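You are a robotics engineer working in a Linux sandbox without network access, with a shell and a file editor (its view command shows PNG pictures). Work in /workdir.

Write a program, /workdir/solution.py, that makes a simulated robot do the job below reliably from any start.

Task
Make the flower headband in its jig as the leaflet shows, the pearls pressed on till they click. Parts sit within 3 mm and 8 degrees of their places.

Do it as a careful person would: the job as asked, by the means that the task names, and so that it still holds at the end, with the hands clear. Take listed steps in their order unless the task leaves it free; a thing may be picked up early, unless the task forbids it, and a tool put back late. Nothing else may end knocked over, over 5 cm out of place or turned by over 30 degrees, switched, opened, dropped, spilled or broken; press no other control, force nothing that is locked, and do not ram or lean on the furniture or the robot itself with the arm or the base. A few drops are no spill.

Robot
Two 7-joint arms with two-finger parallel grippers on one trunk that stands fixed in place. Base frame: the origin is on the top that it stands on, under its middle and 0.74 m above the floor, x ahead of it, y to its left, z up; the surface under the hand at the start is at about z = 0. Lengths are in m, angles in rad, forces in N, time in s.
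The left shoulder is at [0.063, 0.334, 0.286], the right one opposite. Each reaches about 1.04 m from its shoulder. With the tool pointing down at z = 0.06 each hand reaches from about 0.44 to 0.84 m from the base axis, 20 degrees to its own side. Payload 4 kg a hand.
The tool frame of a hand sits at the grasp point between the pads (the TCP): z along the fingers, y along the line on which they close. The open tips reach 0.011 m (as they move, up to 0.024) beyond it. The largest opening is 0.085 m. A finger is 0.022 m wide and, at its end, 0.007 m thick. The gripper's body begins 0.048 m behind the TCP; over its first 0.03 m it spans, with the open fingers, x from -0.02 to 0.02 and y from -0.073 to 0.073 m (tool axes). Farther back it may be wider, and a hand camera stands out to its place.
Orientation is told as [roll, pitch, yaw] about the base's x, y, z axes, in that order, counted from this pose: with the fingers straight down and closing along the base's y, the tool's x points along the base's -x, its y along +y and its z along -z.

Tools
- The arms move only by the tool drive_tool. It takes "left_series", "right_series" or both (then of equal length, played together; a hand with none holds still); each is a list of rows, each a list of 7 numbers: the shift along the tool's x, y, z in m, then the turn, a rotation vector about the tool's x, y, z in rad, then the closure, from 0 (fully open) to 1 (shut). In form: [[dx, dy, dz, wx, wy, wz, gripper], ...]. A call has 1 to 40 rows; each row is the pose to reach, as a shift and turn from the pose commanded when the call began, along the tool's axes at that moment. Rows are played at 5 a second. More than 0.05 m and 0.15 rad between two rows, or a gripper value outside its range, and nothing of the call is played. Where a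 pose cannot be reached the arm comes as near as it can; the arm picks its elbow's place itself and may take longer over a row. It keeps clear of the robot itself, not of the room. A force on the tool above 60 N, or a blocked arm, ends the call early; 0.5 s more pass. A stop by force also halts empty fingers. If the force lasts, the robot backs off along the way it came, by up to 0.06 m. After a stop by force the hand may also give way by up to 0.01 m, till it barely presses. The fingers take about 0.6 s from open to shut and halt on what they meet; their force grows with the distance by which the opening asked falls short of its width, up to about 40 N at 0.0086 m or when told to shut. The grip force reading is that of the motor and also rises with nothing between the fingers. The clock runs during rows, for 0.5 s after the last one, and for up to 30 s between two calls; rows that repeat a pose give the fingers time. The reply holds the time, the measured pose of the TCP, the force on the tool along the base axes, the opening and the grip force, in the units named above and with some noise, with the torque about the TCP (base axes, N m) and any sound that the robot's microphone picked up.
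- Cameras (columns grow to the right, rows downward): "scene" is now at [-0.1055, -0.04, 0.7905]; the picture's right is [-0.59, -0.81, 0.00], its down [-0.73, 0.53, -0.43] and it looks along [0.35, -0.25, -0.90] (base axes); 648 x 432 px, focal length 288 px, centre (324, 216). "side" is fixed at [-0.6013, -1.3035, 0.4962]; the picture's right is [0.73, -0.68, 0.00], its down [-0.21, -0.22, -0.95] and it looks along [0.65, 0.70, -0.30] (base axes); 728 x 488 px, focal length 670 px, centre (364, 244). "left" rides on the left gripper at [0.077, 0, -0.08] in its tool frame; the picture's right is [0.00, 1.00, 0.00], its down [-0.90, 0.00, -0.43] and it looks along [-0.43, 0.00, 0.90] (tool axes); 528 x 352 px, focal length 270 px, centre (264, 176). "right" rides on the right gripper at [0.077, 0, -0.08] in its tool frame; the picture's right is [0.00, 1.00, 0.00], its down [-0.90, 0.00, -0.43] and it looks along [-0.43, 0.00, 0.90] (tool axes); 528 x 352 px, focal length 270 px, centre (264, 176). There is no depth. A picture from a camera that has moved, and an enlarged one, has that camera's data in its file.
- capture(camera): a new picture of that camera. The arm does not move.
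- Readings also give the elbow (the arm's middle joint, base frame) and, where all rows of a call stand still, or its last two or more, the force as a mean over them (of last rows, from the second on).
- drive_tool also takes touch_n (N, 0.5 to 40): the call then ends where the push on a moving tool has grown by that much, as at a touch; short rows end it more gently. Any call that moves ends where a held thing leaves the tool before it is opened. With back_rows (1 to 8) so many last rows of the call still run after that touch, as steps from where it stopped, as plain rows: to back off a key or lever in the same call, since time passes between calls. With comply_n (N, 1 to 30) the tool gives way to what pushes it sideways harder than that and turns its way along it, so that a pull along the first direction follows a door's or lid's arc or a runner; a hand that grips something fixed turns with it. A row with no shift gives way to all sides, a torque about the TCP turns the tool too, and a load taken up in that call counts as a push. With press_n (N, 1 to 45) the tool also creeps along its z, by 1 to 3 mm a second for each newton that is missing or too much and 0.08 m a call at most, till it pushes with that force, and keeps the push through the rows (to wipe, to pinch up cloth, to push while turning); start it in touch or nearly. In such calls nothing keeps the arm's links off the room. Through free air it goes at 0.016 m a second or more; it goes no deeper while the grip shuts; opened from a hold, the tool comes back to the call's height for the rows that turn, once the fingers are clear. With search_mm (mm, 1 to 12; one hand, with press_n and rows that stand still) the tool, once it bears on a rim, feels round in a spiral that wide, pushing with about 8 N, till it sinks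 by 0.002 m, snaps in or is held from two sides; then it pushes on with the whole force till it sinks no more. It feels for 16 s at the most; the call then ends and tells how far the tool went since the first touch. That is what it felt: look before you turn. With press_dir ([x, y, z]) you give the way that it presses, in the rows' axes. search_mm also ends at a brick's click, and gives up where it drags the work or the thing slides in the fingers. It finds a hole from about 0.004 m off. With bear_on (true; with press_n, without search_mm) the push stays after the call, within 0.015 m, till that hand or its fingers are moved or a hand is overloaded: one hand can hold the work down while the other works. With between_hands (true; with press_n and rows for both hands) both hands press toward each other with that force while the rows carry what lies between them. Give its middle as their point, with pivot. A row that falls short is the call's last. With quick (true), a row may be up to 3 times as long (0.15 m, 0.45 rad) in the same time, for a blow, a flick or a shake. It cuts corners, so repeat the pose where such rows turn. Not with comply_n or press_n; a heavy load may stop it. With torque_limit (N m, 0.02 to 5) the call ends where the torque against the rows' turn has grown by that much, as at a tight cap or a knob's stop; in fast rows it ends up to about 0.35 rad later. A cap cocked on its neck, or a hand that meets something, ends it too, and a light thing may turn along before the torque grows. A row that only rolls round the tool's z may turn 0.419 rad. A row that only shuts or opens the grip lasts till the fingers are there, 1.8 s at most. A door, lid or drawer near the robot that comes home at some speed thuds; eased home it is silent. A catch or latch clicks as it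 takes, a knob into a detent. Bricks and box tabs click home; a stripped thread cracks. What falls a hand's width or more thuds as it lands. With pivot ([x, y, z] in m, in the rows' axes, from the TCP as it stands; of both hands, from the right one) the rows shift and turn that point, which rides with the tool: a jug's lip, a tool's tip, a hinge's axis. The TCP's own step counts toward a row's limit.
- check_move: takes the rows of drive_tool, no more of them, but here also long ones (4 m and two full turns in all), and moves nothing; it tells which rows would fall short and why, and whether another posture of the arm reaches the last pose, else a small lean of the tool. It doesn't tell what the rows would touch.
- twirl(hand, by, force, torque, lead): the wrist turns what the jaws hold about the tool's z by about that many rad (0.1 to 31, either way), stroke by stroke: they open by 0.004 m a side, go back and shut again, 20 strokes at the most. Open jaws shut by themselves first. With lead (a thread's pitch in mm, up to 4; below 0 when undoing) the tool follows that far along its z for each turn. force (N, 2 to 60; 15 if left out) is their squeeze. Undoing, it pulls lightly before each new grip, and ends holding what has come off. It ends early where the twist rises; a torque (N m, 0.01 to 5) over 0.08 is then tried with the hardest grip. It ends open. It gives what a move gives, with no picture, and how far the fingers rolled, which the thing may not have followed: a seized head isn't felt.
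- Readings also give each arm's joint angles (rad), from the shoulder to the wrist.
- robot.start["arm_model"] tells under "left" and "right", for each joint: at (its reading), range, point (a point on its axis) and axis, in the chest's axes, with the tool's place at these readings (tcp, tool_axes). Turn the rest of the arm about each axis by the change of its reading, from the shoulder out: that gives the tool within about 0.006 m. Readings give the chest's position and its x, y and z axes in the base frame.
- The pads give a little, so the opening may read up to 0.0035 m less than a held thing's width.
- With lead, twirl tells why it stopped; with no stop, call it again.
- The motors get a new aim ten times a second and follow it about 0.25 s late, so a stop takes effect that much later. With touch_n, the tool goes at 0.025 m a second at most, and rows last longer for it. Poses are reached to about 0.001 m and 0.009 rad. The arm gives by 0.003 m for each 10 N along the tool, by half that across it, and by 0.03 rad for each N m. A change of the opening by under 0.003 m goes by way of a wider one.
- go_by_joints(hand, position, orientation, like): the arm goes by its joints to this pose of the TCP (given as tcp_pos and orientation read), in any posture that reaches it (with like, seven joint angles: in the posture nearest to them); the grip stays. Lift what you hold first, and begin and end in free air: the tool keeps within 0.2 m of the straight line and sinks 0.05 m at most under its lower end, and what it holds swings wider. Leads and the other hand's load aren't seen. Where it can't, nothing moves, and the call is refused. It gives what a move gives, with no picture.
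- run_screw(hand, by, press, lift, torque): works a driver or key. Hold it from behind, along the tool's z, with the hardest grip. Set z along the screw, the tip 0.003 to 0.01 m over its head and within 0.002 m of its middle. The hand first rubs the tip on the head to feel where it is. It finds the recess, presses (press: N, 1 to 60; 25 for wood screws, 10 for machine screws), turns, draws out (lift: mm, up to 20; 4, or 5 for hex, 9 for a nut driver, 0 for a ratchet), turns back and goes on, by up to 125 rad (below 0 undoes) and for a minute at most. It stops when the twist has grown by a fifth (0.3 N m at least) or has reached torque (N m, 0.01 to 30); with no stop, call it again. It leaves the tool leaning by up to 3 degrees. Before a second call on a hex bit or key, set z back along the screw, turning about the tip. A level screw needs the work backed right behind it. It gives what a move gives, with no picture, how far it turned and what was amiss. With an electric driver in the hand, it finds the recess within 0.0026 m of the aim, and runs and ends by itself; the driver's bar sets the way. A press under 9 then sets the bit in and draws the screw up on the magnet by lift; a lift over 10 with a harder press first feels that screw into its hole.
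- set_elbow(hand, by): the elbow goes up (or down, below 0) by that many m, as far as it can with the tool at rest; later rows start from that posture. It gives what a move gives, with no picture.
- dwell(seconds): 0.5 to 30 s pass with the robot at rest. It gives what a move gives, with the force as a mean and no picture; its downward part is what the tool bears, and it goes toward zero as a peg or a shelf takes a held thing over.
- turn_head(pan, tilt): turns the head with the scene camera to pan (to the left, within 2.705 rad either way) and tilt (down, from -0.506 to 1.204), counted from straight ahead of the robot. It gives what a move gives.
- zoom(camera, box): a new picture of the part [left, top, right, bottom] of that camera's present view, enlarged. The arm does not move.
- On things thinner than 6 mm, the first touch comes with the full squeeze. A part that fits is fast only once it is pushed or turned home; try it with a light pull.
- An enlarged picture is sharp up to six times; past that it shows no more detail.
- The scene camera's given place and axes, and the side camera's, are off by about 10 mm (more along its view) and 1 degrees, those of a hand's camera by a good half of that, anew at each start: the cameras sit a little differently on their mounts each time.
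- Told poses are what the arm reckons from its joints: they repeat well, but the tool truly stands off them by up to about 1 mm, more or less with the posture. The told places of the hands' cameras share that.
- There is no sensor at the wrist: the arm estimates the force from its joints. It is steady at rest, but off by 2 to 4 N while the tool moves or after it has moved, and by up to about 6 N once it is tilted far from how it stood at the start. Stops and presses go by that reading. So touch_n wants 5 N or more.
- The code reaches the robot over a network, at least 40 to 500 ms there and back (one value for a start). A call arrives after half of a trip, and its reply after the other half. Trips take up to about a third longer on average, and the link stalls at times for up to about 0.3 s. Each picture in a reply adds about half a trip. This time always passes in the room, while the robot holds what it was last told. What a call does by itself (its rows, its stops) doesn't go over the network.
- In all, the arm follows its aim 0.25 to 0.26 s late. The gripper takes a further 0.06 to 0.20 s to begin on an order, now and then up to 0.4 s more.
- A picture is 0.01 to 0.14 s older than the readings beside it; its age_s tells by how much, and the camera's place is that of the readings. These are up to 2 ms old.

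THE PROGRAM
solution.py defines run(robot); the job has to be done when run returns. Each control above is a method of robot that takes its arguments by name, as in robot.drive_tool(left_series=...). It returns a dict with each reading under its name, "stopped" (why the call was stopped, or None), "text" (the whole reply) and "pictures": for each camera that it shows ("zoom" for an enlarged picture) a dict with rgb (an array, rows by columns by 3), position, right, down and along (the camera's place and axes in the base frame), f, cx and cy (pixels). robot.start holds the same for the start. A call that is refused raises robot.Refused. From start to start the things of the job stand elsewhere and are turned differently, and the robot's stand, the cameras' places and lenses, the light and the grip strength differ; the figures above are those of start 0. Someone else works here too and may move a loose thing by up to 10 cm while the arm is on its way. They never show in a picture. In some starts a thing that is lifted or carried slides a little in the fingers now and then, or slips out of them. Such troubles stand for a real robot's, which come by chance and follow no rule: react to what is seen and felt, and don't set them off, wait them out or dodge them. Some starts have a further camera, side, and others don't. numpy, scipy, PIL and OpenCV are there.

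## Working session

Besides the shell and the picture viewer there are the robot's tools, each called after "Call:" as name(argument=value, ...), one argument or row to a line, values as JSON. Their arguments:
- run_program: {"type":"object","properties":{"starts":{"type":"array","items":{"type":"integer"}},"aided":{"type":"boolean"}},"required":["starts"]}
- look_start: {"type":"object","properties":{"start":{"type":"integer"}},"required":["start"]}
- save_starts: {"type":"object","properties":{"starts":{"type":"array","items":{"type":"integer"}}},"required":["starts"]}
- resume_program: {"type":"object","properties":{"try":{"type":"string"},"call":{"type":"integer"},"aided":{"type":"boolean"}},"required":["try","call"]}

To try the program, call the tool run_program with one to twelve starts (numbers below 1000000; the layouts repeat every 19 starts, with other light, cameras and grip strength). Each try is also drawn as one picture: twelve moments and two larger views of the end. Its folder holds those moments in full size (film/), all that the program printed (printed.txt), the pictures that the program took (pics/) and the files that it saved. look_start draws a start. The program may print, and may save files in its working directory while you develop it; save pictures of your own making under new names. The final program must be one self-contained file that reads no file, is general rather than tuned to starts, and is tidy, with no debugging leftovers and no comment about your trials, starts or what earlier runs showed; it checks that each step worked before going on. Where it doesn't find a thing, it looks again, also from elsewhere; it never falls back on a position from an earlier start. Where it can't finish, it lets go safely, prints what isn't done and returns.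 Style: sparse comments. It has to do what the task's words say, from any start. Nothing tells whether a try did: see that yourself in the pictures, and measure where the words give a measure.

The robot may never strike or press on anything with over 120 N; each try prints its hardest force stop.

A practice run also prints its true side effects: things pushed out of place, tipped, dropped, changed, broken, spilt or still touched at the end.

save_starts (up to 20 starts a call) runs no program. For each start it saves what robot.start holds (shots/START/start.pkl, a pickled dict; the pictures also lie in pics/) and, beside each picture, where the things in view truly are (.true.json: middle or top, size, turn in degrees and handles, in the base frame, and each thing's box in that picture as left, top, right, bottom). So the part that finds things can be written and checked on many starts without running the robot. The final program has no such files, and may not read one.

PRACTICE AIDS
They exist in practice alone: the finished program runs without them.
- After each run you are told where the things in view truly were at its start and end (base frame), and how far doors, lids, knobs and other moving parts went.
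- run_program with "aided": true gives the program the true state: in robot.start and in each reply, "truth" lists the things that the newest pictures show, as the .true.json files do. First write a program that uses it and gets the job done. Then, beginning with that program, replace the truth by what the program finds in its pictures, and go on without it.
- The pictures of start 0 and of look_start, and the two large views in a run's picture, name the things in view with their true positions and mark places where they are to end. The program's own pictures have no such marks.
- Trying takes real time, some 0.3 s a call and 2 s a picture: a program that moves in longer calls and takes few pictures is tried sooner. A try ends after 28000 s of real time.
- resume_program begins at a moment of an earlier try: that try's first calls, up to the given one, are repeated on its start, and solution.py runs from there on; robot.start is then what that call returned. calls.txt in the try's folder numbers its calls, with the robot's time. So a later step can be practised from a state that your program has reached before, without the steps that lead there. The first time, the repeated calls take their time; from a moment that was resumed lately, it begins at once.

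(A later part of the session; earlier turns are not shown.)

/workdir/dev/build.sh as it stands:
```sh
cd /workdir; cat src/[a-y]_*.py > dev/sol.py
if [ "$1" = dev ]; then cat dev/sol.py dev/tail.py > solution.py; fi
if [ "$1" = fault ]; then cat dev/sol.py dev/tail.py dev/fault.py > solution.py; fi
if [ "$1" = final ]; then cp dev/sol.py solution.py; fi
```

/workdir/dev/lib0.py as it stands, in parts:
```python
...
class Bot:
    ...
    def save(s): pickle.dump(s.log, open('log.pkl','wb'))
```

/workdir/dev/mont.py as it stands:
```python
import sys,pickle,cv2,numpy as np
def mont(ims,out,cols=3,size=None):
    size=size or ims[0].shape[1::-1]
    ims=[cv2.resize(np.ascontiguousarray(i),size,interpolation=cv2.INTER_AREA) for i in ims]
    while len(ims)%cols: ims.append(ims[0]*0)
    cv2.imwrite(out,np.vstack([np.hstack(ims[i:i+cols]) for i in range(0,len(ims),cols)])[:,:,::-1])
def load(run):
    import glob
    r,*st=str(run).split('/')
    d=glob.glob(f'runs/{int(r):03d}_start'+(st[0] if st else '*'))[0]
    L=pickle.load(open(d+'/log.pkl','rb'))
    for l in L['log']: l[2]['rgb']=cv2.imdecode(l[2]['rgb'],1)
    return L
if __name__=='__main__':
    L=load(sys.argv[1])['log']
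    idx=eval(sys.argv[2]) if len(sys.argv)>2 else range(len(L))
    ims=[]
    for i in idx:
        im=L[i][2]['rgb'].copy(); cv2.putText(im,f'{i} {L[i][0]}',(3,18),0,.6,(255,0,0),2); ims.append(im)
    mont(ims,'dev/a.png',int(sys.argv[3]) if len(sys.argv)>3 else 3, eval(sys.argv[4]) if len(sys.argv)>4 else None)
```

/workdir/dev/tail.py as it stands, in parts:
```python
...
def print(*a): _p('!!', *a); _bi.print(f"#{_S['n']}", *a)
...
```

Call:
run_program(
  starts=[100,101,102,103,104,105,106,107,108,109,110,111],
)

```text
start 100: the program ran to its end; ended at 447 s after 378 calls; force stops 0; side effects: none; picture: runs/018_start100/film.png
truly, at the start (base frame, m): headband middle [0.235, 0.299, 0.019], turned -4.0 degrees; leaf ring middle [0.159, -0.142, 0.023], turned -87.0 degrees; large petal ring middle [0.093, -0.213, 0.023], turned -87.0 degrees; small petal ring middle [0.156, -0.074, 0.023], turned -87.0 degrees; medium petal ring middle [0.087, -0.077, 0.023], turned -87.0 degrees; small petal ring middle [0.162, -0.21, 0.023], turned -87.0 degrees; medium petal ring middle [0.223, -0.071, 0.023], turned -87.0 degrees; small petal ring middle [0.09, -0.145, 0.023], turned -87.0 degrees; snap pearl middle [0.36, 0.332, 0.027], turned 90.0 degrees; snap pearl middle [0.36, 0.282, 0.027], turned 90.0 degrees; snap pearl middle [0.36, 0.232, 0.027], turned 90.0 degrees; leaflet middle [0.54, 0.073, 0.133], turned -87.0 degrees; screw finial middle [0.332, 0.565, 0.03], turned 90.0 degrees; barrel bead middle [0.284, 0.565, 0.028], turned -90.0 degrees; round bead middle [0.332, 0.615, 0.028], turned -90.0 degrees; pearl board middle [0.36, 0.282, 0.012], turned -90.0 degrees
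truly, at the end (base frame, m): headband middle [0.242, 0.075, 0.031], turned -91.0 degrees; leaf ring middle [0.297, 0.074, 0.029], turned -90.0 degrees; large petal ring middle [0.297, 0.074, 0.035], turned -90.0 degrees; small petal ring middle [0.297, 0.074, 0.041], turned -45.0 degrees; medium petal ring middle [0.276, 0.128, 0.029], turned -20.0 degrees; small petal ring middle [0.274, 0.021, 0.035], turned -91.0 degrees; medium petal ring middle [0.274, 0.021, 0.029], turned -91.0 degrees; small petal ring middle [0.275, 0.128, 0.035], turned -31.0 degrees; snap pearl middle [0.297, 0.074, 0.051], turned 45.0 degrees; snap pearl middle [0.276, 0.128, 0.045], turned 59.0 degrees; snap pearl middle [0.274, 0.021, 0.045], turned 60.0 degrees; screw finial middle [0.188, 0.615, 0.03], turned 90.0 degrees; round bead middle [0.188, 0.665, 0.028], turned -90.0 degrees
band (jig): it slipped out of the fingers; looking again

start 101: the program ran to its end; ended at 557 s after 349 calls; force stops 0; side effects: none; picture: runs/018_start101/film.png
truly, at the start (base frame, m): headband middle [0.031, -0.169, 0.019], turned -139.0 degrees; leaf ring middle [0.388, -0.39, 0.023], turned -40.0 degrees; large petal ring middle [0.396, -0.486, 0.023], turned -40.0 degrees; small petal ring middle [0.336, -0.346, 0.023], turned -40.0 degrees; medium petal ring middle [0.292, -0.399, 0.023], turned -40.0 degrees; small petal ring middle [0.44, -0.433, 0.023], turned -40.0 degrees; medium petal ring middle [0.379, -0.295, 0.023], turned -40.0 degrees; small petal ring middle [0.344, -0.443, 0.023], turned -40.0 degrees; snap pearl middle [0.053, 0.149, 0.027], turned 148.0 degrees; snap pearl middle [0.096, 0.123, 0.027], turned 148.0 degrees; snap pearl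 middle [0.138, 0.096, 0.027], turned 148.0 degrees; leaflet middle [0.393, 0.151, 0.133], turned -54.0 degrees; petal board middle [0.386, -0.392, 0.013], turned -40.0 degrees; pearl board middle [0.096, 0.123, 0.012], turned -32.0 degrees
truly, at the end (base frame, m): headband middle [0.26, -0.13, 0.031], turned -46.0 degrees; leaf ring middle [0.299, -0.091, 0.029], turned 45.0 degrees; large petal ring middle [0.299, -0.091, 0.035], turned 14.0 degrees; small petal ring middle [0.299, -0.092, 0.041], turned -1.0 degrees; medium petal ring middle [0.246, -0.069, 0.029], turned 26.0 degrees; small petal ring middle [0.321, -0.145, 0.035], turned 14.0 degrees; medium petal ring middle [0.321, -0.145, 0.029], turned -47.0 degrees; small petal ring middle [0.246, -0.068, 0.035], turned 14.0 degrees; snap pearl middle [0.246, -0.068, 0.045], turned 117.0 degrees; snap pearl middle [0.321, -0.145, 0.045], turned 102.0 degrees; snap pearl middle [0.299, -0.092, 0.051], turned 117.0 degrees; leaflet middle [0.393, 0.151, 0.133], turned -54.0 degrees; pearl board middle [0.096, 0.123, 0.012], turned -32.0 degrees

start 102: the program ran to its end; ended at 447 s after 358 calls; force stops 0; side effects: none; picture: runs/018_start102/film.png
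truly, at the start (base frame, m): headband middle [0.214, 0.283, 0.019], turned 155.0 degrees; leaf ring middle [0.278, -0.249, 0.023], turned -82.0 degrees; large petal ring middle [0.219, -0.326, 0.023], turned -82.0 degrees; small petal ring middle [0.269, -0.181, 0.023], turned -82.0 degrees; medium petal ring middle [0.2, -0.191, 0.023], turned -82.0 degrees; small petal ring middle [0.287, -0.316, 0.023], turned -82.0 degrees; medium petal ring middle [0.335, -0.172, 0.023], turned -82.0 degrees; small petal ring middle [0.209, -0.258, 0.023], turned -82.0 degrees; snap pearl middle [0.384, 0.349, 0.027], turned 99.0 degrees; snap pearl middle [0.391, 0.3, 0.027], turned 99.0 degrees; snap pearl middle [0.399, 0.25, 0.027], turned 99.0 degrees; leaflet middle [0.57, 0.017, 0.133], turned -80.0 degrees; pearl board middle [0.391, 0.3, 0.012], turned -81.0 degrees; petal board middle [0.275, -0.249, 0.013], turned -82.0 degrees; screw finial middle [0.382, 0.515, 0.03], turned 90.0 degrees; round bead middle [0.382, 0.565, 0.028], turned -90.0 degrees
truly, at the end (base frame, m): headband middle [0.292, 0.026, 0.031], turned -90.0 degrees; leaf ring middle [0.347, 0.026, 0.029], turned -45.0 degrees; large petal ring middle [0.347, 0.026, 0.035], turned -30.0 degrees; small petal ring middle [0.347, 0.025, 0.041], turned -46.0 degrees; medium petal ring middle [0.326, 0.079, 0.029], turned -18.0 degrees; small petal ring middle [0.325, 0.079, 0.035], turned -29.0 degrees; medium petal ring middle [0.325, -0.028, 0.029], turned -90.0 degrees; small petal ring middle [0.325, -0.028, 0.035], turned -90.0 degrees; snap pearl middle [0.325, -0.028, 0.045], turned 49.0 degrees; snap pearl middle [0.326, 0.079, 0.045], turned 53.0 degrees; snap pearl middle [0.347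, 0.025, 0.051], turned 69.0 degrees

start 103: the program ran to its end; ended at 483 s after 390 calls; force stops 0; side effects: none; picture: runs/018_start103/film.png
truly, at the start (base frame, m): headband middle [0.19, -0.104, 0.019], turned 43.0 degrees; leaf ring middle [0.238, -0.635, 0.023], turned -115.0 degrees; large petal ring middle [0.147, -0.668, 0.023], turned -115.0 degrees; small petal ring middle [0.267, -0.574, 0.023], turned -115.0 degrees; medium petal ring middle [0.204, -0.545, 0.023], turned -115.0 degrees; small petal ring middle [0.21, -0.697, 0.023], turned -115.0 degrees; medium petal ring middle [0.328, -0.602, 0.023], turned -115.0 degrees; small petal ring middle [0.176, -0.606, 0.023], turned -115.0 degrees; snap pearl middle [0.432, -0.095, 0.027], turned 96.0 degrees; snap pearl middle [0.437, -0.144, 0.027], turned 96.0 degrees; snap pearl middle [0.442, -0.194, 0.027], turned 96.0 degrees; screw finial middle [0.382, 0.115, 0.03], turned 90.0 degrees; barrel bead middle [0.334, 0.115, 0.028], turned -90.0 degrees; pearl board middle [0.437, -0.144, 0.012], turned -84.0 degrees; spacer bead middle [0.286, 0.115, 0.024], turned -90.0 degrees; round bead middle [0.382, 0.165, 0.028], turned -90.0 degrees
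truly, at the end (base frame, m): headband middle [0.292, -0.376, 0.031], turned -90.0 degrees; leaf ring middle [0.347, -0.375, 0.029], turned -90.0 degrees; large petal ring middle [0.347, -0.375, 0.035], turned -30.0 degrees; small petal ring middle [0.347, -0.375, 0.041], turned -91.0 degrees; medium petal ring middle [0.325, -0.322, 0.029], turned -17.0 degrees; small petal ring middle [0.326, -0.429, 0.035], turned -29.0 degrees; medium petal ring middle [0.326, -0.429, 0.029], turned -89.0 degrees; small petal ring middle [0.325, -0.322, 0.035], turned -31.0 degrees; snap pearl middle [0.325, -0.322, 0.045], turned 67.0 degrees; snap pearl middle [0.347, -0.375, 0.051], turned 67.0 degrees; snap pearl middle [0.326, -0.429, 0.045], turned 51.0 degrees

start 104: the program ran to its end; ended at 477 s after 356 calls; force stops 0; side effects: none; picture: runs/018_start104/film.png
truly, at the start (base frame, m): headband middle [0.133, 0.145, 0.019], turned -18.0 degrees; leaf ring middle [0.299, -0.363, 0.023], turned -95.0 degrees; large petal ring middle [0.224, -0.424, 0.023], turned -95.0 degrees; small petal ring middle [0.305, -0.295, 0.023], turned -95.0 degrees; medium petal ring middle [0.236, -0.289, 0.023], turned -95.0 degrees; small petal ring middle [0.293, -0.431, 0.023], turned -95.0 degrees; medium petal ring middle [0.372, -0.301, 0.023], turned -95.0 degrees; small petal ring middle [0.23, -0.357, 0.023], turned -95.0 degrees; snap pearl middle [0.372, 0.198, 0.027], turned 91.0 degrees; snap pearl middle [0.373, 0.148, 0.027], turned 91.0 degrees; snap pearl middle [0.373, 0.098, 0.027], turned 91.0 degrees; leaflet middle [0.572, -0.146, 0.133], turned -101.0 degrees; petal board middle [0.296, -0.363, 0.013], turned -95.0 degrees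; pearl board middle [0.373, 0.148, 0.012], turned -89.0 degrees
truly, at the end (base frame, m): headband middle [0.292, -0.075, 0.031], turned -90.0 degrees; leaf ring middle [0.347, -0.075, 0.029], turned -90.0 degrees; large petal ring middle [0.347, -0.075, 0.035], turned -30.0 degrees; small petal ring middle [0.347, -0.075, 0.041], turned -45.0 degrees; medium petal ring middle [0.326, -0.021, 0.029], turned -89.0 degrees; small petal ring middle [0.325, -0.021, 0.035], turned -30.0 degrees; medium petal ring middle [0.326, -0.128, 0.029], turned -90.0 degrees; small petal ring middle [0.325, -0.128, 0.035], turned -90.0 degrees; snap pearl middle [0.347, -0.075, 0.051], turned 71.0 degrees; snap pearl middle [0.325, -0.128, 0.045], turned 76.0 degrees; snap pearl middle [0.325, -0.021, 0.045], turned 91.0 degrees

start 105: the program ran to its end; ended at 476 s after 347 calls; force stops 0; side effects: none; picture: runs/018_start105/film.png
truly, at the start (base frame, m): headband middle [0.173, 0.173, 0.019], turned -176.0 degrees; leaf ring middle [0.315, -0.465, 0.023], turned -122.0 degrees; large petal ring middle [0.221, -0.486, 0.023], turned -122.0 degrees; small petal ring middle [0.351, -0.407, 0.023], turned -122.0 degrees; medium petal ring middle [0.292, -0.371, 0.023], turned -122.0 degrees; small petal ring middle [0.279, -0.523, 0.023], turned -122.0 degrees; medium petal ring middle [0.408, -0.442, 0.023], turned -122.0 degrees; small petal ring middle [0.256, -0.429, 0.023], turned -122.0 degrees; snap pearl middle [0.394, 0.011, 0.027], turned 101.0 degrees; snap pearl middle [0.403, -0.038, 0.027], turned 101.0 degrees; snap pearl middle [0.413, -0.087, 0.027], turned 101.0 degrees; pearl board middle [0.403, -0.038, 0.012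], turned -79.0 degrees; petal board middle [0.313, -0.463, 0.013], turned -122.0 degrees; leaflet middle [0.599, -0.232, 0.133], turned -96.0 degrees; screw finial middle [0.382, 0.315, 0.03], turned 90.0 degrees
truly, at the end (base frame, m): headband middle [0.292, -0.174, 0.031], turned -90.0 degrees; leaf ring middle [0.346, -0.174, 0.029], turned -45.0 degrees; large petal ring middle [0.347, -0.174, 0.035], turned -29.0 degrees; small petal ring middle [0.346, -0.174, 0.041], turned -90.0 degrees; medium petal ring middle [0.325, -0.12, 0.029], turned -90.0 degrees; small petal ring middle [0.325, -0.228, 0.035], turned -29.0 degrees; medium petal ring middle [0.325, -0.228, 0.029], turned -90.0 degrees; small petal ring middle [0.325, -0.121, 0.035], turned -31.0 degrees; snap pearl middle [0.325, -0.227, 0.045], turned 72.0 degrees; snap pearl middle [0.347, -0.174, 0.051], turned 86.0 degrees; snap pearl middle [0.325, -0.12, 0.045], turned 101.0 degrees

start 106: the program ran to its end; ended at 452 s after 349 calls; force stops 0; side effects: none; picture: runs/018_start106/film.png
truly, at the start (base frame, m): headband middle [0.249, 0.43, 0.019], turned -56.0 degrees; leaf ring middle [0.196, -0.134, 0.023], turned -72.0 degrees; large petal ring middle [0.152, -0.22, 0.023], turned -72.0 degrees; small petal ring middle [0.175, -0.069, 0.023], turned -72.0 degrees; medium petal ring middle [0.11, -0.091, 0.023], turned -72.0 degrees; small petal ring middle [0.218, -0.198, 0.023], turned -72.0 degrees; medium petal ring middle [0.239, -0.048, 0.023], turned -72.0 degrees; small petal ring middle [0.131, -0.155, 0.023], turned -72.0 degrees; snap pearl middle [0.395, 0.447, 0.027], turned 98.0 degrees; snap pearl middle [0.402, 0.397,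 0.027], turned 98.0 degrees; snap pearl middle [0.409, 0.348, 0.027], turned 98.0 degrees; screw finial middle [0.382, 0.615, 0.03], turned 90.0 degrees; round bead middle [0.382, 0.665, 0.028], turned -90.0 degrees; barrel bead middle [0.334, 0.615, 0.028], turned -90.0 degrees; leaflet middle [0.556, 0.076, 0.133], turned -87.0 degrees; round bead middle [0.382, 0.715, 0.028], turned -90.0 degrees
truly, at the end (base frame, m): headband middle [0.292, 0.126, 0.031], turned -90.0 degrees; leaf ring middle [0.347, 0.126, 0.029], turned -45.0 degrees; large petal ring middle [0.347, 0.126, 0.035], turned -30.0 degrees; small petal ring middle [0.347, 0.126, 0.041], turned -45.0 degrees; medium petal ring middle [0.325, 0.179, 0.029], turned -18.0 degrees; small petal ring middle [0.326, 0.179, 0.035], turned -30.0 degrees; medium petal ring middle [0.325, 0.072, 0.029], turned -18.0 degrees; small petal ring middle [0.326, 0.072, 0.035], turned -31.0 degrees; snap pearl middle [0.347, 0.125, 0.051], turned 37.0 degrees; snap pearl middle [0.326, 0.179, 0.045], turned 52.0 degrees; snap pearl middle [0.326, 0.072, 0.045], turned 52.0 degrees

start 107: the program ran to its end; ended at 411 s after 354 calls; force stops 0; side effects: none; picture: runs/018_start107/film.png
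truly, at the start (base frame, m): headband middle [0.108, -0.176, 0.019], turned -26.0 degrees; leaf ring middle [0.279, -0.637, 0.023], turned -69.0 degrees; large petal ring middle [0.238, -0.725, 0.023], turned -69.0 degrees; small petal ring middle [0.255, -0.573, 0.023], turned -69.0 degrees; medium petal ring middle [0.191, -0.598, 0.023], turned -69.0 degrees; small petal ring middle [0.303, -0.701, 0.023], turned -69.0 degrees; medium petal ring middle [0.318, -0.55, 0.023], turned -69.0 degrees; small petal ring middle [0.214, -0.661, 0.023], turned -69.0 degrees; snap pearl middle [0.355, -0.073, 0.027], turned 86.0 degrees; snap pearl middle [0.352, -0.123, 0.027], turned 86.0 degrees; snap pearl middle [0.348, -0.173, 0.027], turned 86.0 degrees; screw finial middle [0.382, 0.115, 0.03], turned 90.0 degrees; petal board middle [0.276, -0.638, 0.013], turned -69.0 degrees; round bead middle [0.382, 0.165, 0.028], turned -90.0 degrees; barrel bead middle [0.334, 0.115, 0.028], turned -90.0 degrees; pearl board middle [0.352, -0.123, 0.012], turned -94.0 degrees
truly, at the end (base frame, m): headband middle [0.293, -0.375, 0.031], turned -90.0 degrees; leaf ring middle [0.347, -0.376, 0.029], turned 0.0 degrees; large petal ring middle [0.348, -0.375, 0.035], turned -30.0 degrees; small petal ring middle [0.347, -0.376, 0.041], turned -45.0 degrees; medium petal ring middle [0.327, -0.322, 0.029], turned -18.0 degrees; small petal ring middle [0.326, -0.429, 0.035], turned -30.0 degrees; medium petal ring middle [0.326, -0.429, 0.029], turned -19.0 degrees; small petal ring middle [0.326, -0.322, 0.035], turned -30.0 degrees; snap pearl middle [0.326, -0.322, 0.045], turned 40.0 degrees; snap pearl middle [0.348, -0.376, 0.051], turned 40.0 degrees; snap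 pearl middle [0.326, -0.429, 0.045], turned 40.0 degrees
Stopped: the pearl part is not in its place. Not done: the last check

start 108: the program ran to its end; ended at 505 s after 349 calls; force stops 0; side effects: none; picture: runs/018_start108/film.png
truly, at the start (base frame, m): headband middle [0.288, 0.393, 0.019], turned -78.0 degrees; leaf ring middle [0.217, -0.148, 0.023], turned -77.0 degrees; large petal ring middle [0.165, -0.229, 0.023], turned -77.0 degrees; small petal ring middle [0.202, -0.082, 0.023], turned -77.0 degrees; medium petal ring middle [0.135, -0.097, 0.023], turned -77.0 degrees; small petal ring middle [0.232, -0.214, 0.023], turned -77.0 degrees; medium petal ring middle [0.267, -0.067, 0.023], turned -77.0 degrees; small petal ring middle [0.15, -0.163, 0.023], turned -77.0 degrees; snap pearl middle [0.425, 0.405, 0.027], turned 107.0 degrees; snap pearl middle [0.439, 0.357, 0.027], turned 107.0 degrees; snap pearl middle [0.454, 0.309, 0.027], turned 107.0 degrees; leaflet middle [0.504, 0.034, 0.133], turned -96.0 degrees; screw finial middle [0.382, 0.615, 0.03], turned 90.0 degrees; pearl board middle [0.439, 0.357, 0.012], turned -73.0 degrees; round bead middle [0.382, 0.665, 0.028], turned -90.0 degrees; petal board middle [0.214, -0.149, 0.013], turned -77.0 degrees
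truly, at the end (base frame, m): headband middle [0.291, 0.125, 0.031], turned -91.0 degrees; leaf ring middle [0.347, 0.124, 0.029], turned -46.0 degrees; large petal ring middle [0.346, 0.124, 0.035], turned -30.0 degrees; small petal ring middle [0.346, 0.124, 0.041], turned -45.0 degrees; medium petal ring middle [0.325, 0.178, 0.029], turned -18.0 degrees; small petal ring middle [0.324, 0.071, 0.035], turned -29.0 degrees; medium petal ring middle [0.324, 0.071, 0.029], turned -90.0 degrees; small petal ring middle [0.325, 0.178, 0.035], turned -30.0 degrees; snap pearl middle [0.324, 0.071, 0.045], turned 47.0 degrees; snap pearl middle [0.325, 0.178, 0.045], turned 75.0 degrees; snap pearl middle [0.347, 0.124, 0.051], turned 77.0 degrees

start 109: the program ran to its end; ended at 488 s after 349 calls; force stops 0; side effects: none; picture: runs/018_start109/film.png
truly, at the start (base frame, m): headband middle [0.181, -0.009, 0.019], turned 119.0 degrees; leaf ring middle [0.256, -0.511, 0.023], turned -95.0 degrees; large petal ring middle [0.181, -0.573, 0.023], turned -95.0 degrees; small petal ring middle [0.261, -0.443, 0.023], turned -95.0 degrees; medium petal ring middle [0.192, -0.438, 0.023], turned -95.0 degrees; small petal ring middle [0.25, -0.579, 0.023], turned -95.0 degrees; medium petal ring middle [0.328, -0.449, 0.023], turned -95.0 degrees; small petal ring middle [0.187, -0.506, 0.023], turned -95.0 degrees; snap pearl middle [0.443, -0.03, 0.027], turned 82.0 degrees; snap pearl middle [0.436, -0.079, 0.027], turned 82.0 degrees; snap pearl middle [0.429, -0.129, 0.027], turned 82.0 degrees; pearl board middle [0.436, -0.079, 0.012], turned -98.0 degrees; leaflet middle [0.588, -0.302, 0.133], turned -90.0 degrees; petal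 board middle [0.253, -0.511, 0.013], turned -95.0 degrees; screw finial middle [0.382, 0.215, 0.03], turned 90.0 degrees; barrel bead middle [0.334, 0.215, 0.028], turned -90.0 degrees
truly, at the end (base frame, m): headband middle [0.293, -0.275, 0.031], turned -90.0 degrees; leaf ring middle [0.348, -0.275, 0.029], turned -45.0 degrees; large petal ring middle [0.348, -0.275, 0.035], turned -30.0 degrees; small petal ring middle [0.348, -0.275, 0.041], turned -46.0 degrees; medium petal ring middle [0.326, -0.222, 0.029], turned -18.0 degrees; small petal ring middle [0.326, -0.222, 0.035], turned -30.0 degrees; medium petal ring middle [0.327, -0.328, 0.029], turned -90.0 degrees; small petal ring middle [0.326, -0.329, 0.035], turned -30.0 degrees; snap pearl middle [0.326, -0.222, 0.045], turned 67.0 degrees; snap pearl middle [0.326, -0.329, 0.045], turned 52.0 degrees; snap pearl middle [0.348, -0.275, 0.051], turned 67.0 degrees

start 110: the program ran to its end; ended at 504 s after 359 calls; force stops 0; side effects: none; picture: runs/018_start110/film.png
truly, at the start (base frame, m): headband middle [0.197, -0.148, 0.019], turned 146.0 degrees; leaf ring middle [0.219, -0.656, 0.023], turned -80.0 degrees; large petal ring middle [0.163, -0.735, 0.023], turned -80.0 degrees; small petal ring middle [0.207, -0.589, 0.023], turned -80.0 degrees; medium petal ring middle [0.139, -0.601, 0.023], turned -80.0 degrees; small petal ring middle [0.231, -0.723, 0.023], turned -80.0 degrees; medium petal ring middle [0.273, -0.577, 0.023], turned -80.0 degrees; small petal ring middle [0.151, -0.668, 0.023], turned -80.0 degrees; snap pearl middle [0.385, -0.092, 0.027], turned 80.0 degrees; snap pearl middle [0.376, -0.141, 0.027], turned 80.0 degrees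; snap pearl middle [0.367, -0.19, 0.027], turned 80.0 degrees; screw finial middle [0.382, 0.115, 0.03], turned 90.0 degrees; barrel bead middle [0.334, 0.115, 0.028], turned -90.0 degrees; spacer bead middle [0.286, 0.115, 0.024], turned -90.0 degrees; petal board middle [0.216, -0.657, 0.013], turned -80.0 degrees; round bead middle [0.382, 0.165, 0.028], turned -90.0 degrees
truly, at the end (base frame, m): headband middle [0.292, -0.376, 0.031], turned -90.0 degrees; leaf ring middle [0.347, -0.375, 0.029], turned 0.0 degrees; large petal ring middle [0.346, -0.376, 0.035], turned -30.0 degrees; small petal ring middle [0.347, -0.375, 0.041], turned -45.0 degrees; medium petal ring middle [0.325, -0.322, 0.029], turned -17.0 degrees; small petal ring middle [0.325, -0.429, 0.035], turned -30.0 degrees; medium petal ring middle [0.325, -0.429, 0.029], turned -90.0 degrees; small petal ring middle [0.325, -0.322, 0.035], turned -30.0 degrees; snap pearl middle [0.325, -0.322, 0.045], turned 51.0 degrees; snap pearl middle [0.325, -0.429, 0.045], turned 36.0 degrees; snap pearl middle [0.347, -0.376, 0.051], turned 51.0 degrees

start 111: the program ran to its end; ended at 434 s after 355 calls; force stops 0; side effects: none; picture: runs/018_start111/film.png
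truly, at the start (base frame, m): headband middle [0.134, -0.161, 0.019], turned -55.0 degrees; leaf ring middle [0.327, -0.658, 0.023], turned -90.0 degrees; large petal ring middle [0.258, -0.726, 0.023], turned -90.0 degrees; small petal ring middle [0.326, -0.59, 0.023], turned -90.0 degrees; medium petal ring middle [0.257, -0.59, 0.023], turned -90.0 degrees; small petal ring middle [0.327, -0.726, 0.023], turned -90.0 degrees; medium petal ring middle [0.393, -0.589, 0.023], turned -90.0 degrees; small petal ring middle [0.258, -0.658, 0.023], turned -90.0 degrees; snap pearl middle [0.462, -0.112, 0.027], turned 66.0 degrees; snap pearl middle [0.441, -0.158, 0.027], turned 66.0 degrees; snap pearl middle [0.42, -0.203, 0.027], turned 66.0 degrees; pearl board middle [0.441, -0.158, 0.012], turned -114.0 degrees; screw finial middle [0.382, 0.115, 0.03], turned 90.0 degrees; petal board middle [0.324, -0.658, 0.013], turned -90.0 degrees; round bead middle [0.382, 0.165, 0.028], turned -90.0 degrees; barrel bead middle [0.334, 0.115, 0.028], turned -90.0 degrees
truly, at the end (base frame, m): headband middle [0.292, -0.376, 0.031], turned -90.0 degrees; leaf ring middle [0.347, -0.376, 0.029], turned -45.0 degrees; large petal ring middle [0.347, -0.376, 0.035], turned -30.0 degrees; small petal ring middle [0.347, -0.376, 0.041], turned -45.0 degrees; medium petal ring middle [0.326, -0.322, 0.029], turned -20.0 degrees; small petal ring middle [0.325, -0.429, 0.035], turned -31.0 degrees; medium petal ring middle [0.325, -0.43, 0.029], turned -91.0 degrees; small petal ring middle [0.326, -0.322, 0.035], turned -30.0 degrees; snap pearl middle [0.325, -0.43, 0.045], turned 20.0 degrees; snap pearl middle [0.326, -0.323, 0.045], turned 51.0 degrees; snap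 pearl middle [0.347, -0.376, 0.051], turned 36.0 degrees
```

```bash
cd /workdir; ls runs/018_start107 runs/018_start107/pics | tail -22; tail -20 runs/018_start107/calls.txt | cut -c1-200
```

```text
381_zoom.json
381_zoom.png
382_zoom.json
382_zoom.png
383_zoom.json
383_zoom.png
384_zoom.json
384_zoom.png
385_zoom.json
385_zoom.png
386_zoom.json
386_zoom.png
387_zoom.json
387_zoom.png
388_zoom.json
388_zoom.png
389_zoom.json
389_zoom.png
390_zoom.json
390_zoom.png
391_zoom.json
391_zoom.png
335 399.9 s drive_tool
336 401.4 s drive_tool
337 401.5 s check_move
338 403.2 s drive_tool
339 403.2 s zoom
340 403.6 s zoom
341 403.8 s zoom
342 404.1 s zoom
343 404.3 s zoom
344 404.5 s zoom
345 404.8 s zoom
346 405.0 s zoom
347 405.3 s zoom
348 405.5 s zoom
349 405.7 s zoom
350 405.9 s zoom
351 406.2 s zoom
352 406.4 s zoom
353 406.7 s check_move
354 410.9 s drive_tool
```

View /workdir/runs/018_start107/film.png

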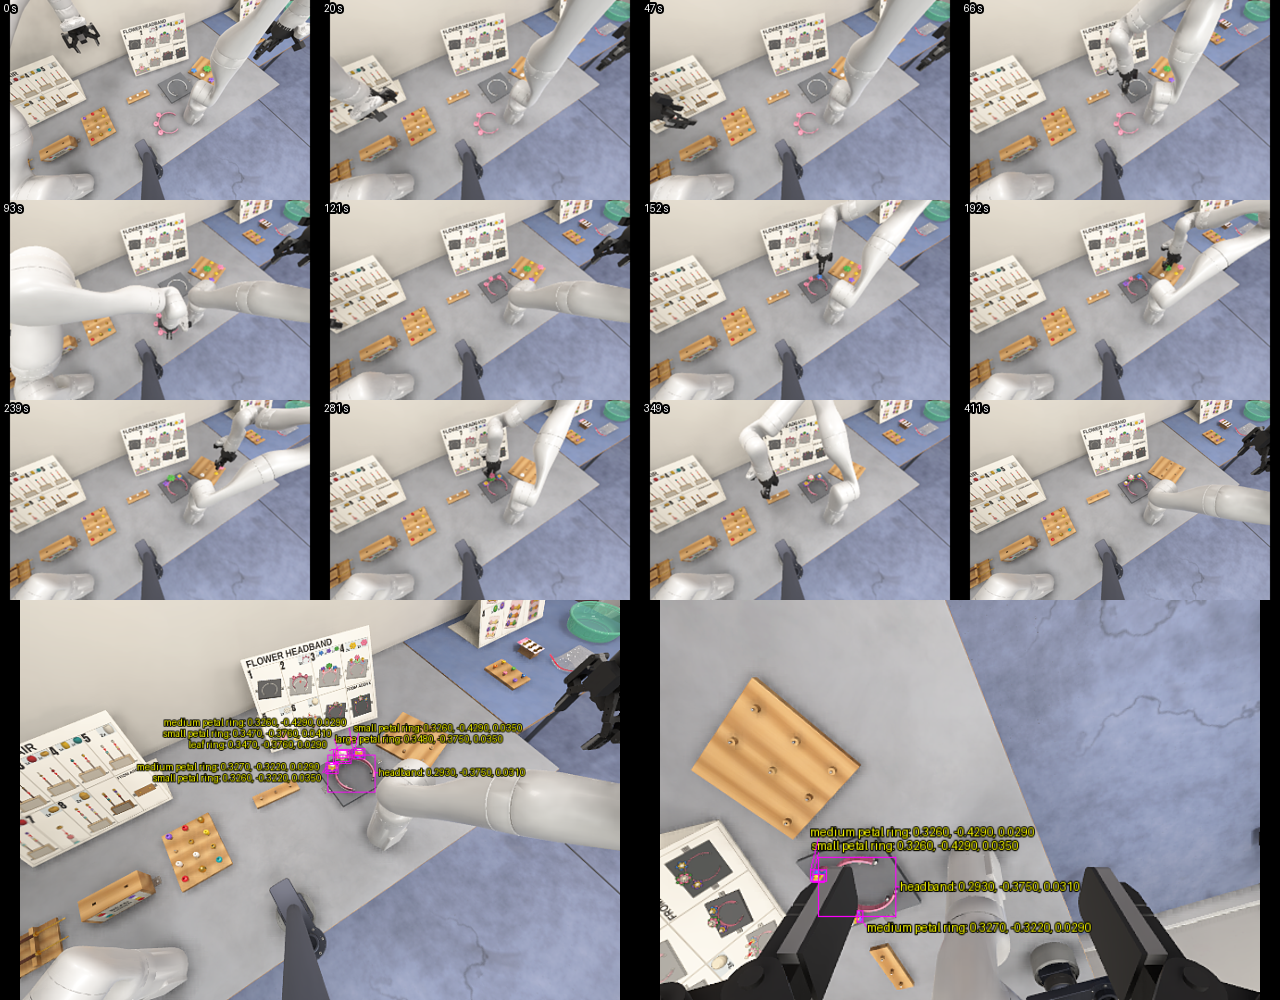

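```bash
cd /workdir; python3 -c "
from PIL import Image
ims=[Image.open(f'runs/018_start107/pics/{n}_zoom.png') for n in (388,389,390,391)]
w,h=ims[0].size
o=Image.new('RGB',(2*w,2*h))
for i,im in enumerate(ims): o.paste(im,((i%2)*w,(i//2)*h))
o.save('dev/a.png'); print(w,h)"; cat runs/018_start107/pics/391_zoom.json; cat dev/dbg.py | head -60
```

```text
528 352
{"position": [0.3508, -0.3907, 0.212], "right": [-0.2586, -0.966, 0.0006], "down": [-0.8233, 0.2207, 0.523], "along": [-0.5054, 0.1348, -0.8523], "f": 1531.8, "cx": 385.5, "cy": 999.2, "age_s": 0.017}import cv2,numpy as np,pickle
import sol
from sol import *
from mont import mont
def overlay(v,kind,T,k=1.0,covered=()):
    im=np.clip(v.rgb*160,0,255).astype(np.uint8); im=cv2.resize(im,None,fx=k,fy=k,interpolation=cv2.INTER_CUBIC)
    sh=SHAPES[kind]; loc,_,_=sh.outline(apply(inv(T),v.eye)); P=apply(T,loc); ok=v.shows(P)&~hidden_by(P,v.eye,covered)
    for (x,y),o in zip((v.project(P)+.5)*k-.5,ok):
        if abs(x)<5000 and abs(y)<5000: cv2.circle(im,(int(x*16),int(y*16)),14,(0,0,255) if o else (255,160,0),-1,cv2.LINE_AA,4)
    return im
np.set_printoptions(precision=2,suppress=True,linewidth=200)
from mont import load
def views_of(L,n):
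    F=L['fits'][n]; out=[]
    for i,pose,hand in F['views']:
        tag,cam,p,x=L['log'][i]
        v=View(p,L['grey'][cam],L['fix'].get(cam,np.zeros(6))); v.hand=hand
        if 'fix' not in F['k']: v.pose=pose
        out.append(v)
    return out
def show(L,n,k=1.0):
    F=L['fits'][n]; v=views_of(L,n)[-1]; im=overlay(v,F['kind'],F['out'][0],k,F['k'].get('covered',()))
    cv2.putText(im,f"{n} {F['who']} {F['out'][1]:.2f}",(3,18),0,.6,(255,0,0),2); return im
if __name__=='__main__':
    import sys
    ims=[]; cols=3; k=1
    for a in sys.argv[1:]:
        if a[0]=='c': cols=int(a[1:]); continue
        if a[0]=='k': k=float(a[1:]); continue
        r,ns=a.split(':'); L=load(r)
        for n in ns.split(','):
            if n[0]=='p':
                im=L['log'][int(n[1:])][2]['rgb'].copy(); im=cv2.resize(im,(int(528*k),int(352*k))); cv2.putText(im,f"{n} {L['log'][int(n[1:])][0]}",(3,18),0,.6,(255,0,0),2); ims.append(im)
            else: ims.append(show(L,int(n),k))
    mont(ims,'dev/a.png',cols)
```

View /workdir/dev/a.png

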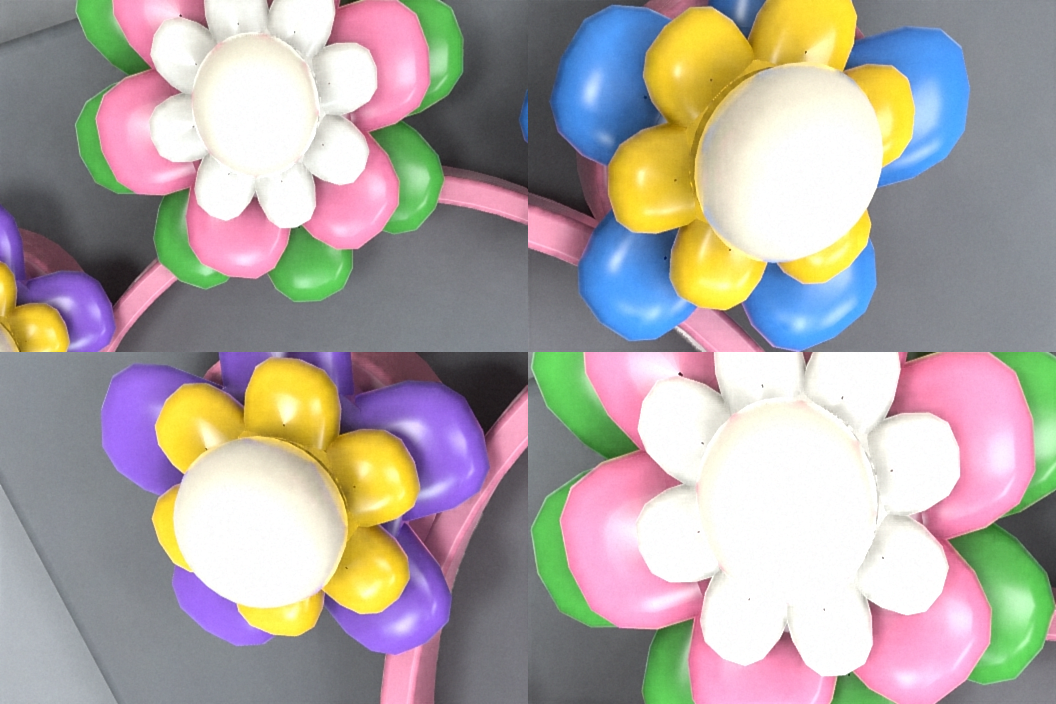

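```bash
cd /workdir; export OMP_NUM_THREADS=1; cat dev/su.py | head -30; python3 dev/su.py 17 | cut -c1-220; grep -h "found" runs/017_start*/printed.txt | grep -v pearl | grep "true 1[5-8]" | head -20; ls runs/017_start19
```

```text
import re,glob,sys,collections
C=collections.defaultdict(list)
for d in sorted(glob.glob(f'runs/{int(sys.argv[1]):03d}_*')):
    prev=None; plan=None
    for l in open(d+'/log.txt'):
        m=re.match(r'!! found pearl.*tilt (\d+) \(true (\d+)',l)
        if m:
            if prev and plan: C[(prev,plan)].append(int(m[2]))
            prev=int(m[2]); plan=None
        elif l.startswith('  plan') and prev and not plan:
            h=re.search(r'lean=(\d+) hold=\[ *([-\d.]+) +([-\d.]+) +([-\d.]+)',l); plan=(int(h[1]),round(float(h[2])),round(float(h[3])))
            if plan[2]!=0: plan=(plan[0],'plain')
        elif l.startswith('!! ') and ('dragged' in l or 'looking again' in l): prev=None
        elif l.startswith('=='): prev=None
for k in sorted(C,key=str): print(k,C[k])
(100, (0, 0, 0)) [100]
(100, (12, -9, 0)) [0, 0, 0, 0]
(100, (6, 'plain')) [100, 96]
(133, (0, -6, 0)) [133, 96]
(133, (0, 0, 0)) [133]
(133, (12, -2, 0)) [100]
(133, (12, -9, 0)) [133, 133, 180, 133, 100, 180, 133, 133, 133, 180, 133, 180]
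(133, (6, 'plain')) [133, 133, 133, 133, 133, 133, 96, 133]
(133, (6, 3, 0)) [133]
(180, (12, -1, 0)) [180]
(180, (12, -9, 0)) [96, 96, 96, 96, 96, 96]
(180, (6, 'plain')) [96]
(96, (0, 0, 0)) [96]
(96, (12, -9, 0)) [0, 0, 0, 0, 0, 0, 0, 0, 0, 0, 0]
(96, (6, 'plain')) [133, 96, 96, 96, 96, 96]
#170 found yellow at [  2.04 -28.76   3.  ] tilt 0 (true 180, off [0.58 0.65 0.  ])
#257 found yellow at [ -28.83 -241.4     3.  ] tilt 0 (true 180, off [-1.46  0.2   0.  ])
#334 found yellow at [ 17.74 -99.52   3.11] tilt 19 (true 18, off [-0.27  0.87  1.11])
#384 found yellow at [ 17.75 -99.45   3.08] tilt 18 (true 18, off [-0.26  0.94  1.08])
#414 found yellow at [ 17.68 -99.25   3.07] tilt 19 (true 18, off [-0.33  1.14  1.07])
#740 found yellow at [81.07 85.16  3.  ] tilt 0 (true 180, off [-1.13  0.27  0.  ])
#760 found yellow at [ -7.9 -31.1   3. ] tilt 0 (true 180, off [ 1.46 -0.13  0.  ])
#854 found yellow at [ 11.02 116.97  -4.35] tilt 22 (true 157, off [ 1.69 -0.09 -0.35])
#1245 found white at [  91.4  -222.81   50.37] tilt 86 (true 180, off [  36.36 -169.04   27.37])
#166 found green at [32.93 -1.81  9.6 ] tilt 15 (true 15, off [-0.01  1.05 -0.4 ])
#375 found yellow at [ 15.56 -19.24   3.  ] tilt 0 (true 180, off [0.62 0.63 0.  ])
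#419 found yellow at [ -28.45 -272.03    3.  ] tilt 0 (true 180, off [0.5  0.86 0.  ])
#210 found blue at [117.63 -37.08  -9.  ] tilt 0 (true 180, off [-0.17  1.07  0.  ])
#202 found green at [ -16.01 -209.61   10.05] tilt 16 (true 16, off [-0.19 -1.13  0.05])
#351 found white at [ -50.22 -208.47    7.19] tilt 17 (true 17, off [ 0.61 -0.92  0.19])
#260 found yellow at [ 29.17 -54.86  20.56] tilt 16 (true 17, off [ 0.35 -0.01 -0.44])
#362 found yellow at [22.17 -2.93  3.  ] tilt 0 (true 180, off [-0.73 -0.09  0.  ])
#240 found yellow at [ 6.83 25.64  3.  ] tilt 0 (true 180, off [-0.93 -0.16  0.  ])
#371 found white at [13.31 29.52  3.  ] tilt 0 (true 180, off [-0.44 -0.3   0.  ])
#167 found green at [  28.87 -259.45    9.91] tilt 16 (true 16, off [-0.17  0.88 -0.09])
calls.txt
film
film.png
log.pkl
log.txt
pics
printed.txt
solution.py
```

```bash
cd /workdir; export OMP_NUM_THREADS=1; for d in runs/017_*; do grep -n -B3 "found.*tilt 0 (true \(180\|0\)," $d/log.txt | grep -v pearl | grep -E "fit[0-9]+ inspect (yellow|blue|white|pink|purple|green)" | sed "s#^#$d #" | awk '{print $1,$3,$5,$NF}'; done | head -40
```

```text
runs/017_start19 fit36 yellow tilt=180
runs/017_start19 fit45 yellow tilt=0
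runs/017_start21 fit272 yellow tilt=0
runs/017_start21 fit282 yellow tilt=0
runs/017_start21 fit292 yellow tilt=0
runs/017_start21 fit301 yellow tilt=0
runs/017_start21 fit311 yellow tilt=0
runs/017_start21 fit321 yellow tilt=0
runs/017_start21 fit330 yellow tilt=0
runs/017_start21 fit340 yellow tilt=0
runs/017_start21 fit350 yellow tilt=0
runs/017_start21 fit359 yellow tilt=0
runs/017_start21 fit369 yellow tilt=0
runs/017_start21 fit379 yellow tilt=0
runs/017_start21 fit388 yellow tilt=0
runs/017_start21 fit398 yellow tilt=0
runs/017_start21 fit414 pink tilt=0
runs/017_start21 fit424 pink tilt=0
runs/017_start21 fit435 pink tilt=0
runs/017_start21 fit445 pink tilt=0
runs/017_start21 fit698 white tilt=0
runs/017_start21 fit946 white tilt=0
runs/017_start24 fit497 yellow tilt=180
runs/017_start24 fit506 yellow tilt=0
runs/017_start24 fit2168 yellow tilt=0
runs/017_start24 fit2176 yellow tilt=0
runs/017_start24 fit2184 yellow tilt=0
runs/017_start24 fit2199 yellow tilt=0
runs/017_start24 fit2214 yellow tilt=0
runs/017_start24 fit2218 yellow tilt=180
runs/017_start27 fit24 blue tilt=0
runs/017_start27 fit33 purple tilt=0
runs/017_start27 fit550 green tilt=0
runs/017_start27 fit556 green tilt=0
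runs/017_start27 fit579 yellow tilt=0
runs/017_start27 fit588 yellow tilt=0
runs/017_start27 fit597 yellow tilt=0
runs/017_start27 fit625 yellow tilt=0
runs/017_start27 fit633 yellow tilt=0
runs/017_start27 fit642 yellow tilt=180
```

```bash
cd /workdir; export OMP_NUM_THREADS=1; sh dev/build.sh; cat > dev/y1.py <<'E'
from dbg import *
ims=[]
for r,ns in (('17/19',(36,45)),('17/24',(497,506)),('17/27',(642,633))):
    L=load(r)
    for n in ns:
        i=L['fits'][n]['views'][0][0]; ims.append(L['log'][i][2]['rgb'].copy())
mont(ims,'dev/a.png',2)
E
python3 dev/y1.py
```

```text
(no output)
```

View /workdir/dev/a.png

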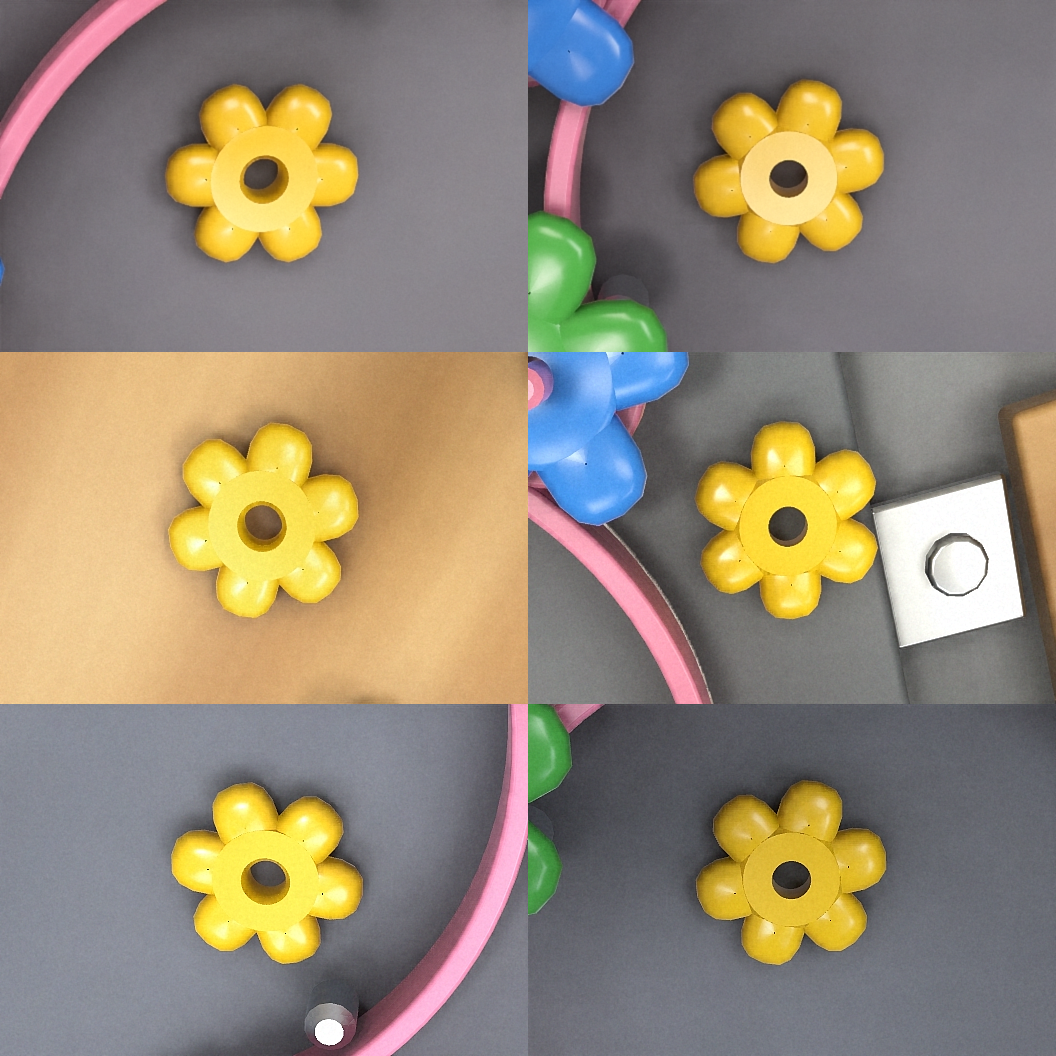

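```bash
cd /workdir; for d in runs/0*; do f=$d/printed.txt; [ -f $f ] || continue; if ! grep -q "made-up troubles" $d/solution.py; then n=$((n+1)); if grep -qi "slipped\|lost" $f; then echo "$d: $(grep -i -A1 "slipped\|lost" $f | cut -c1-110 | head -4 | tr '\n' '|')"; fi; fi; done; echo total $n; ls runs | cut -c1-3 | uniq -c | tr '\n' ' '
```

```text
runs/014_start14: #299 pearl (left): it slipped out of the fingers; looking again|#332 straightened band jig|
runs/014_start3: #95 blue (right): it slipped out of the fingers; looking again|#381 straightened band jig|
runs/014_start6: #67 band (jig): it slipped out of the fingers; looking again|#80 band (jig): the fingers met something; looking again|
runs/018_start100: band (jig): it slipped out of the fingers; looking again|
total 47
      1 002       1 003       1 004       1 005       1 007       1 008       1 009       1 010       1 011       2 012      12 013      12 014      12 015      12 016      12 017      12 018 
```

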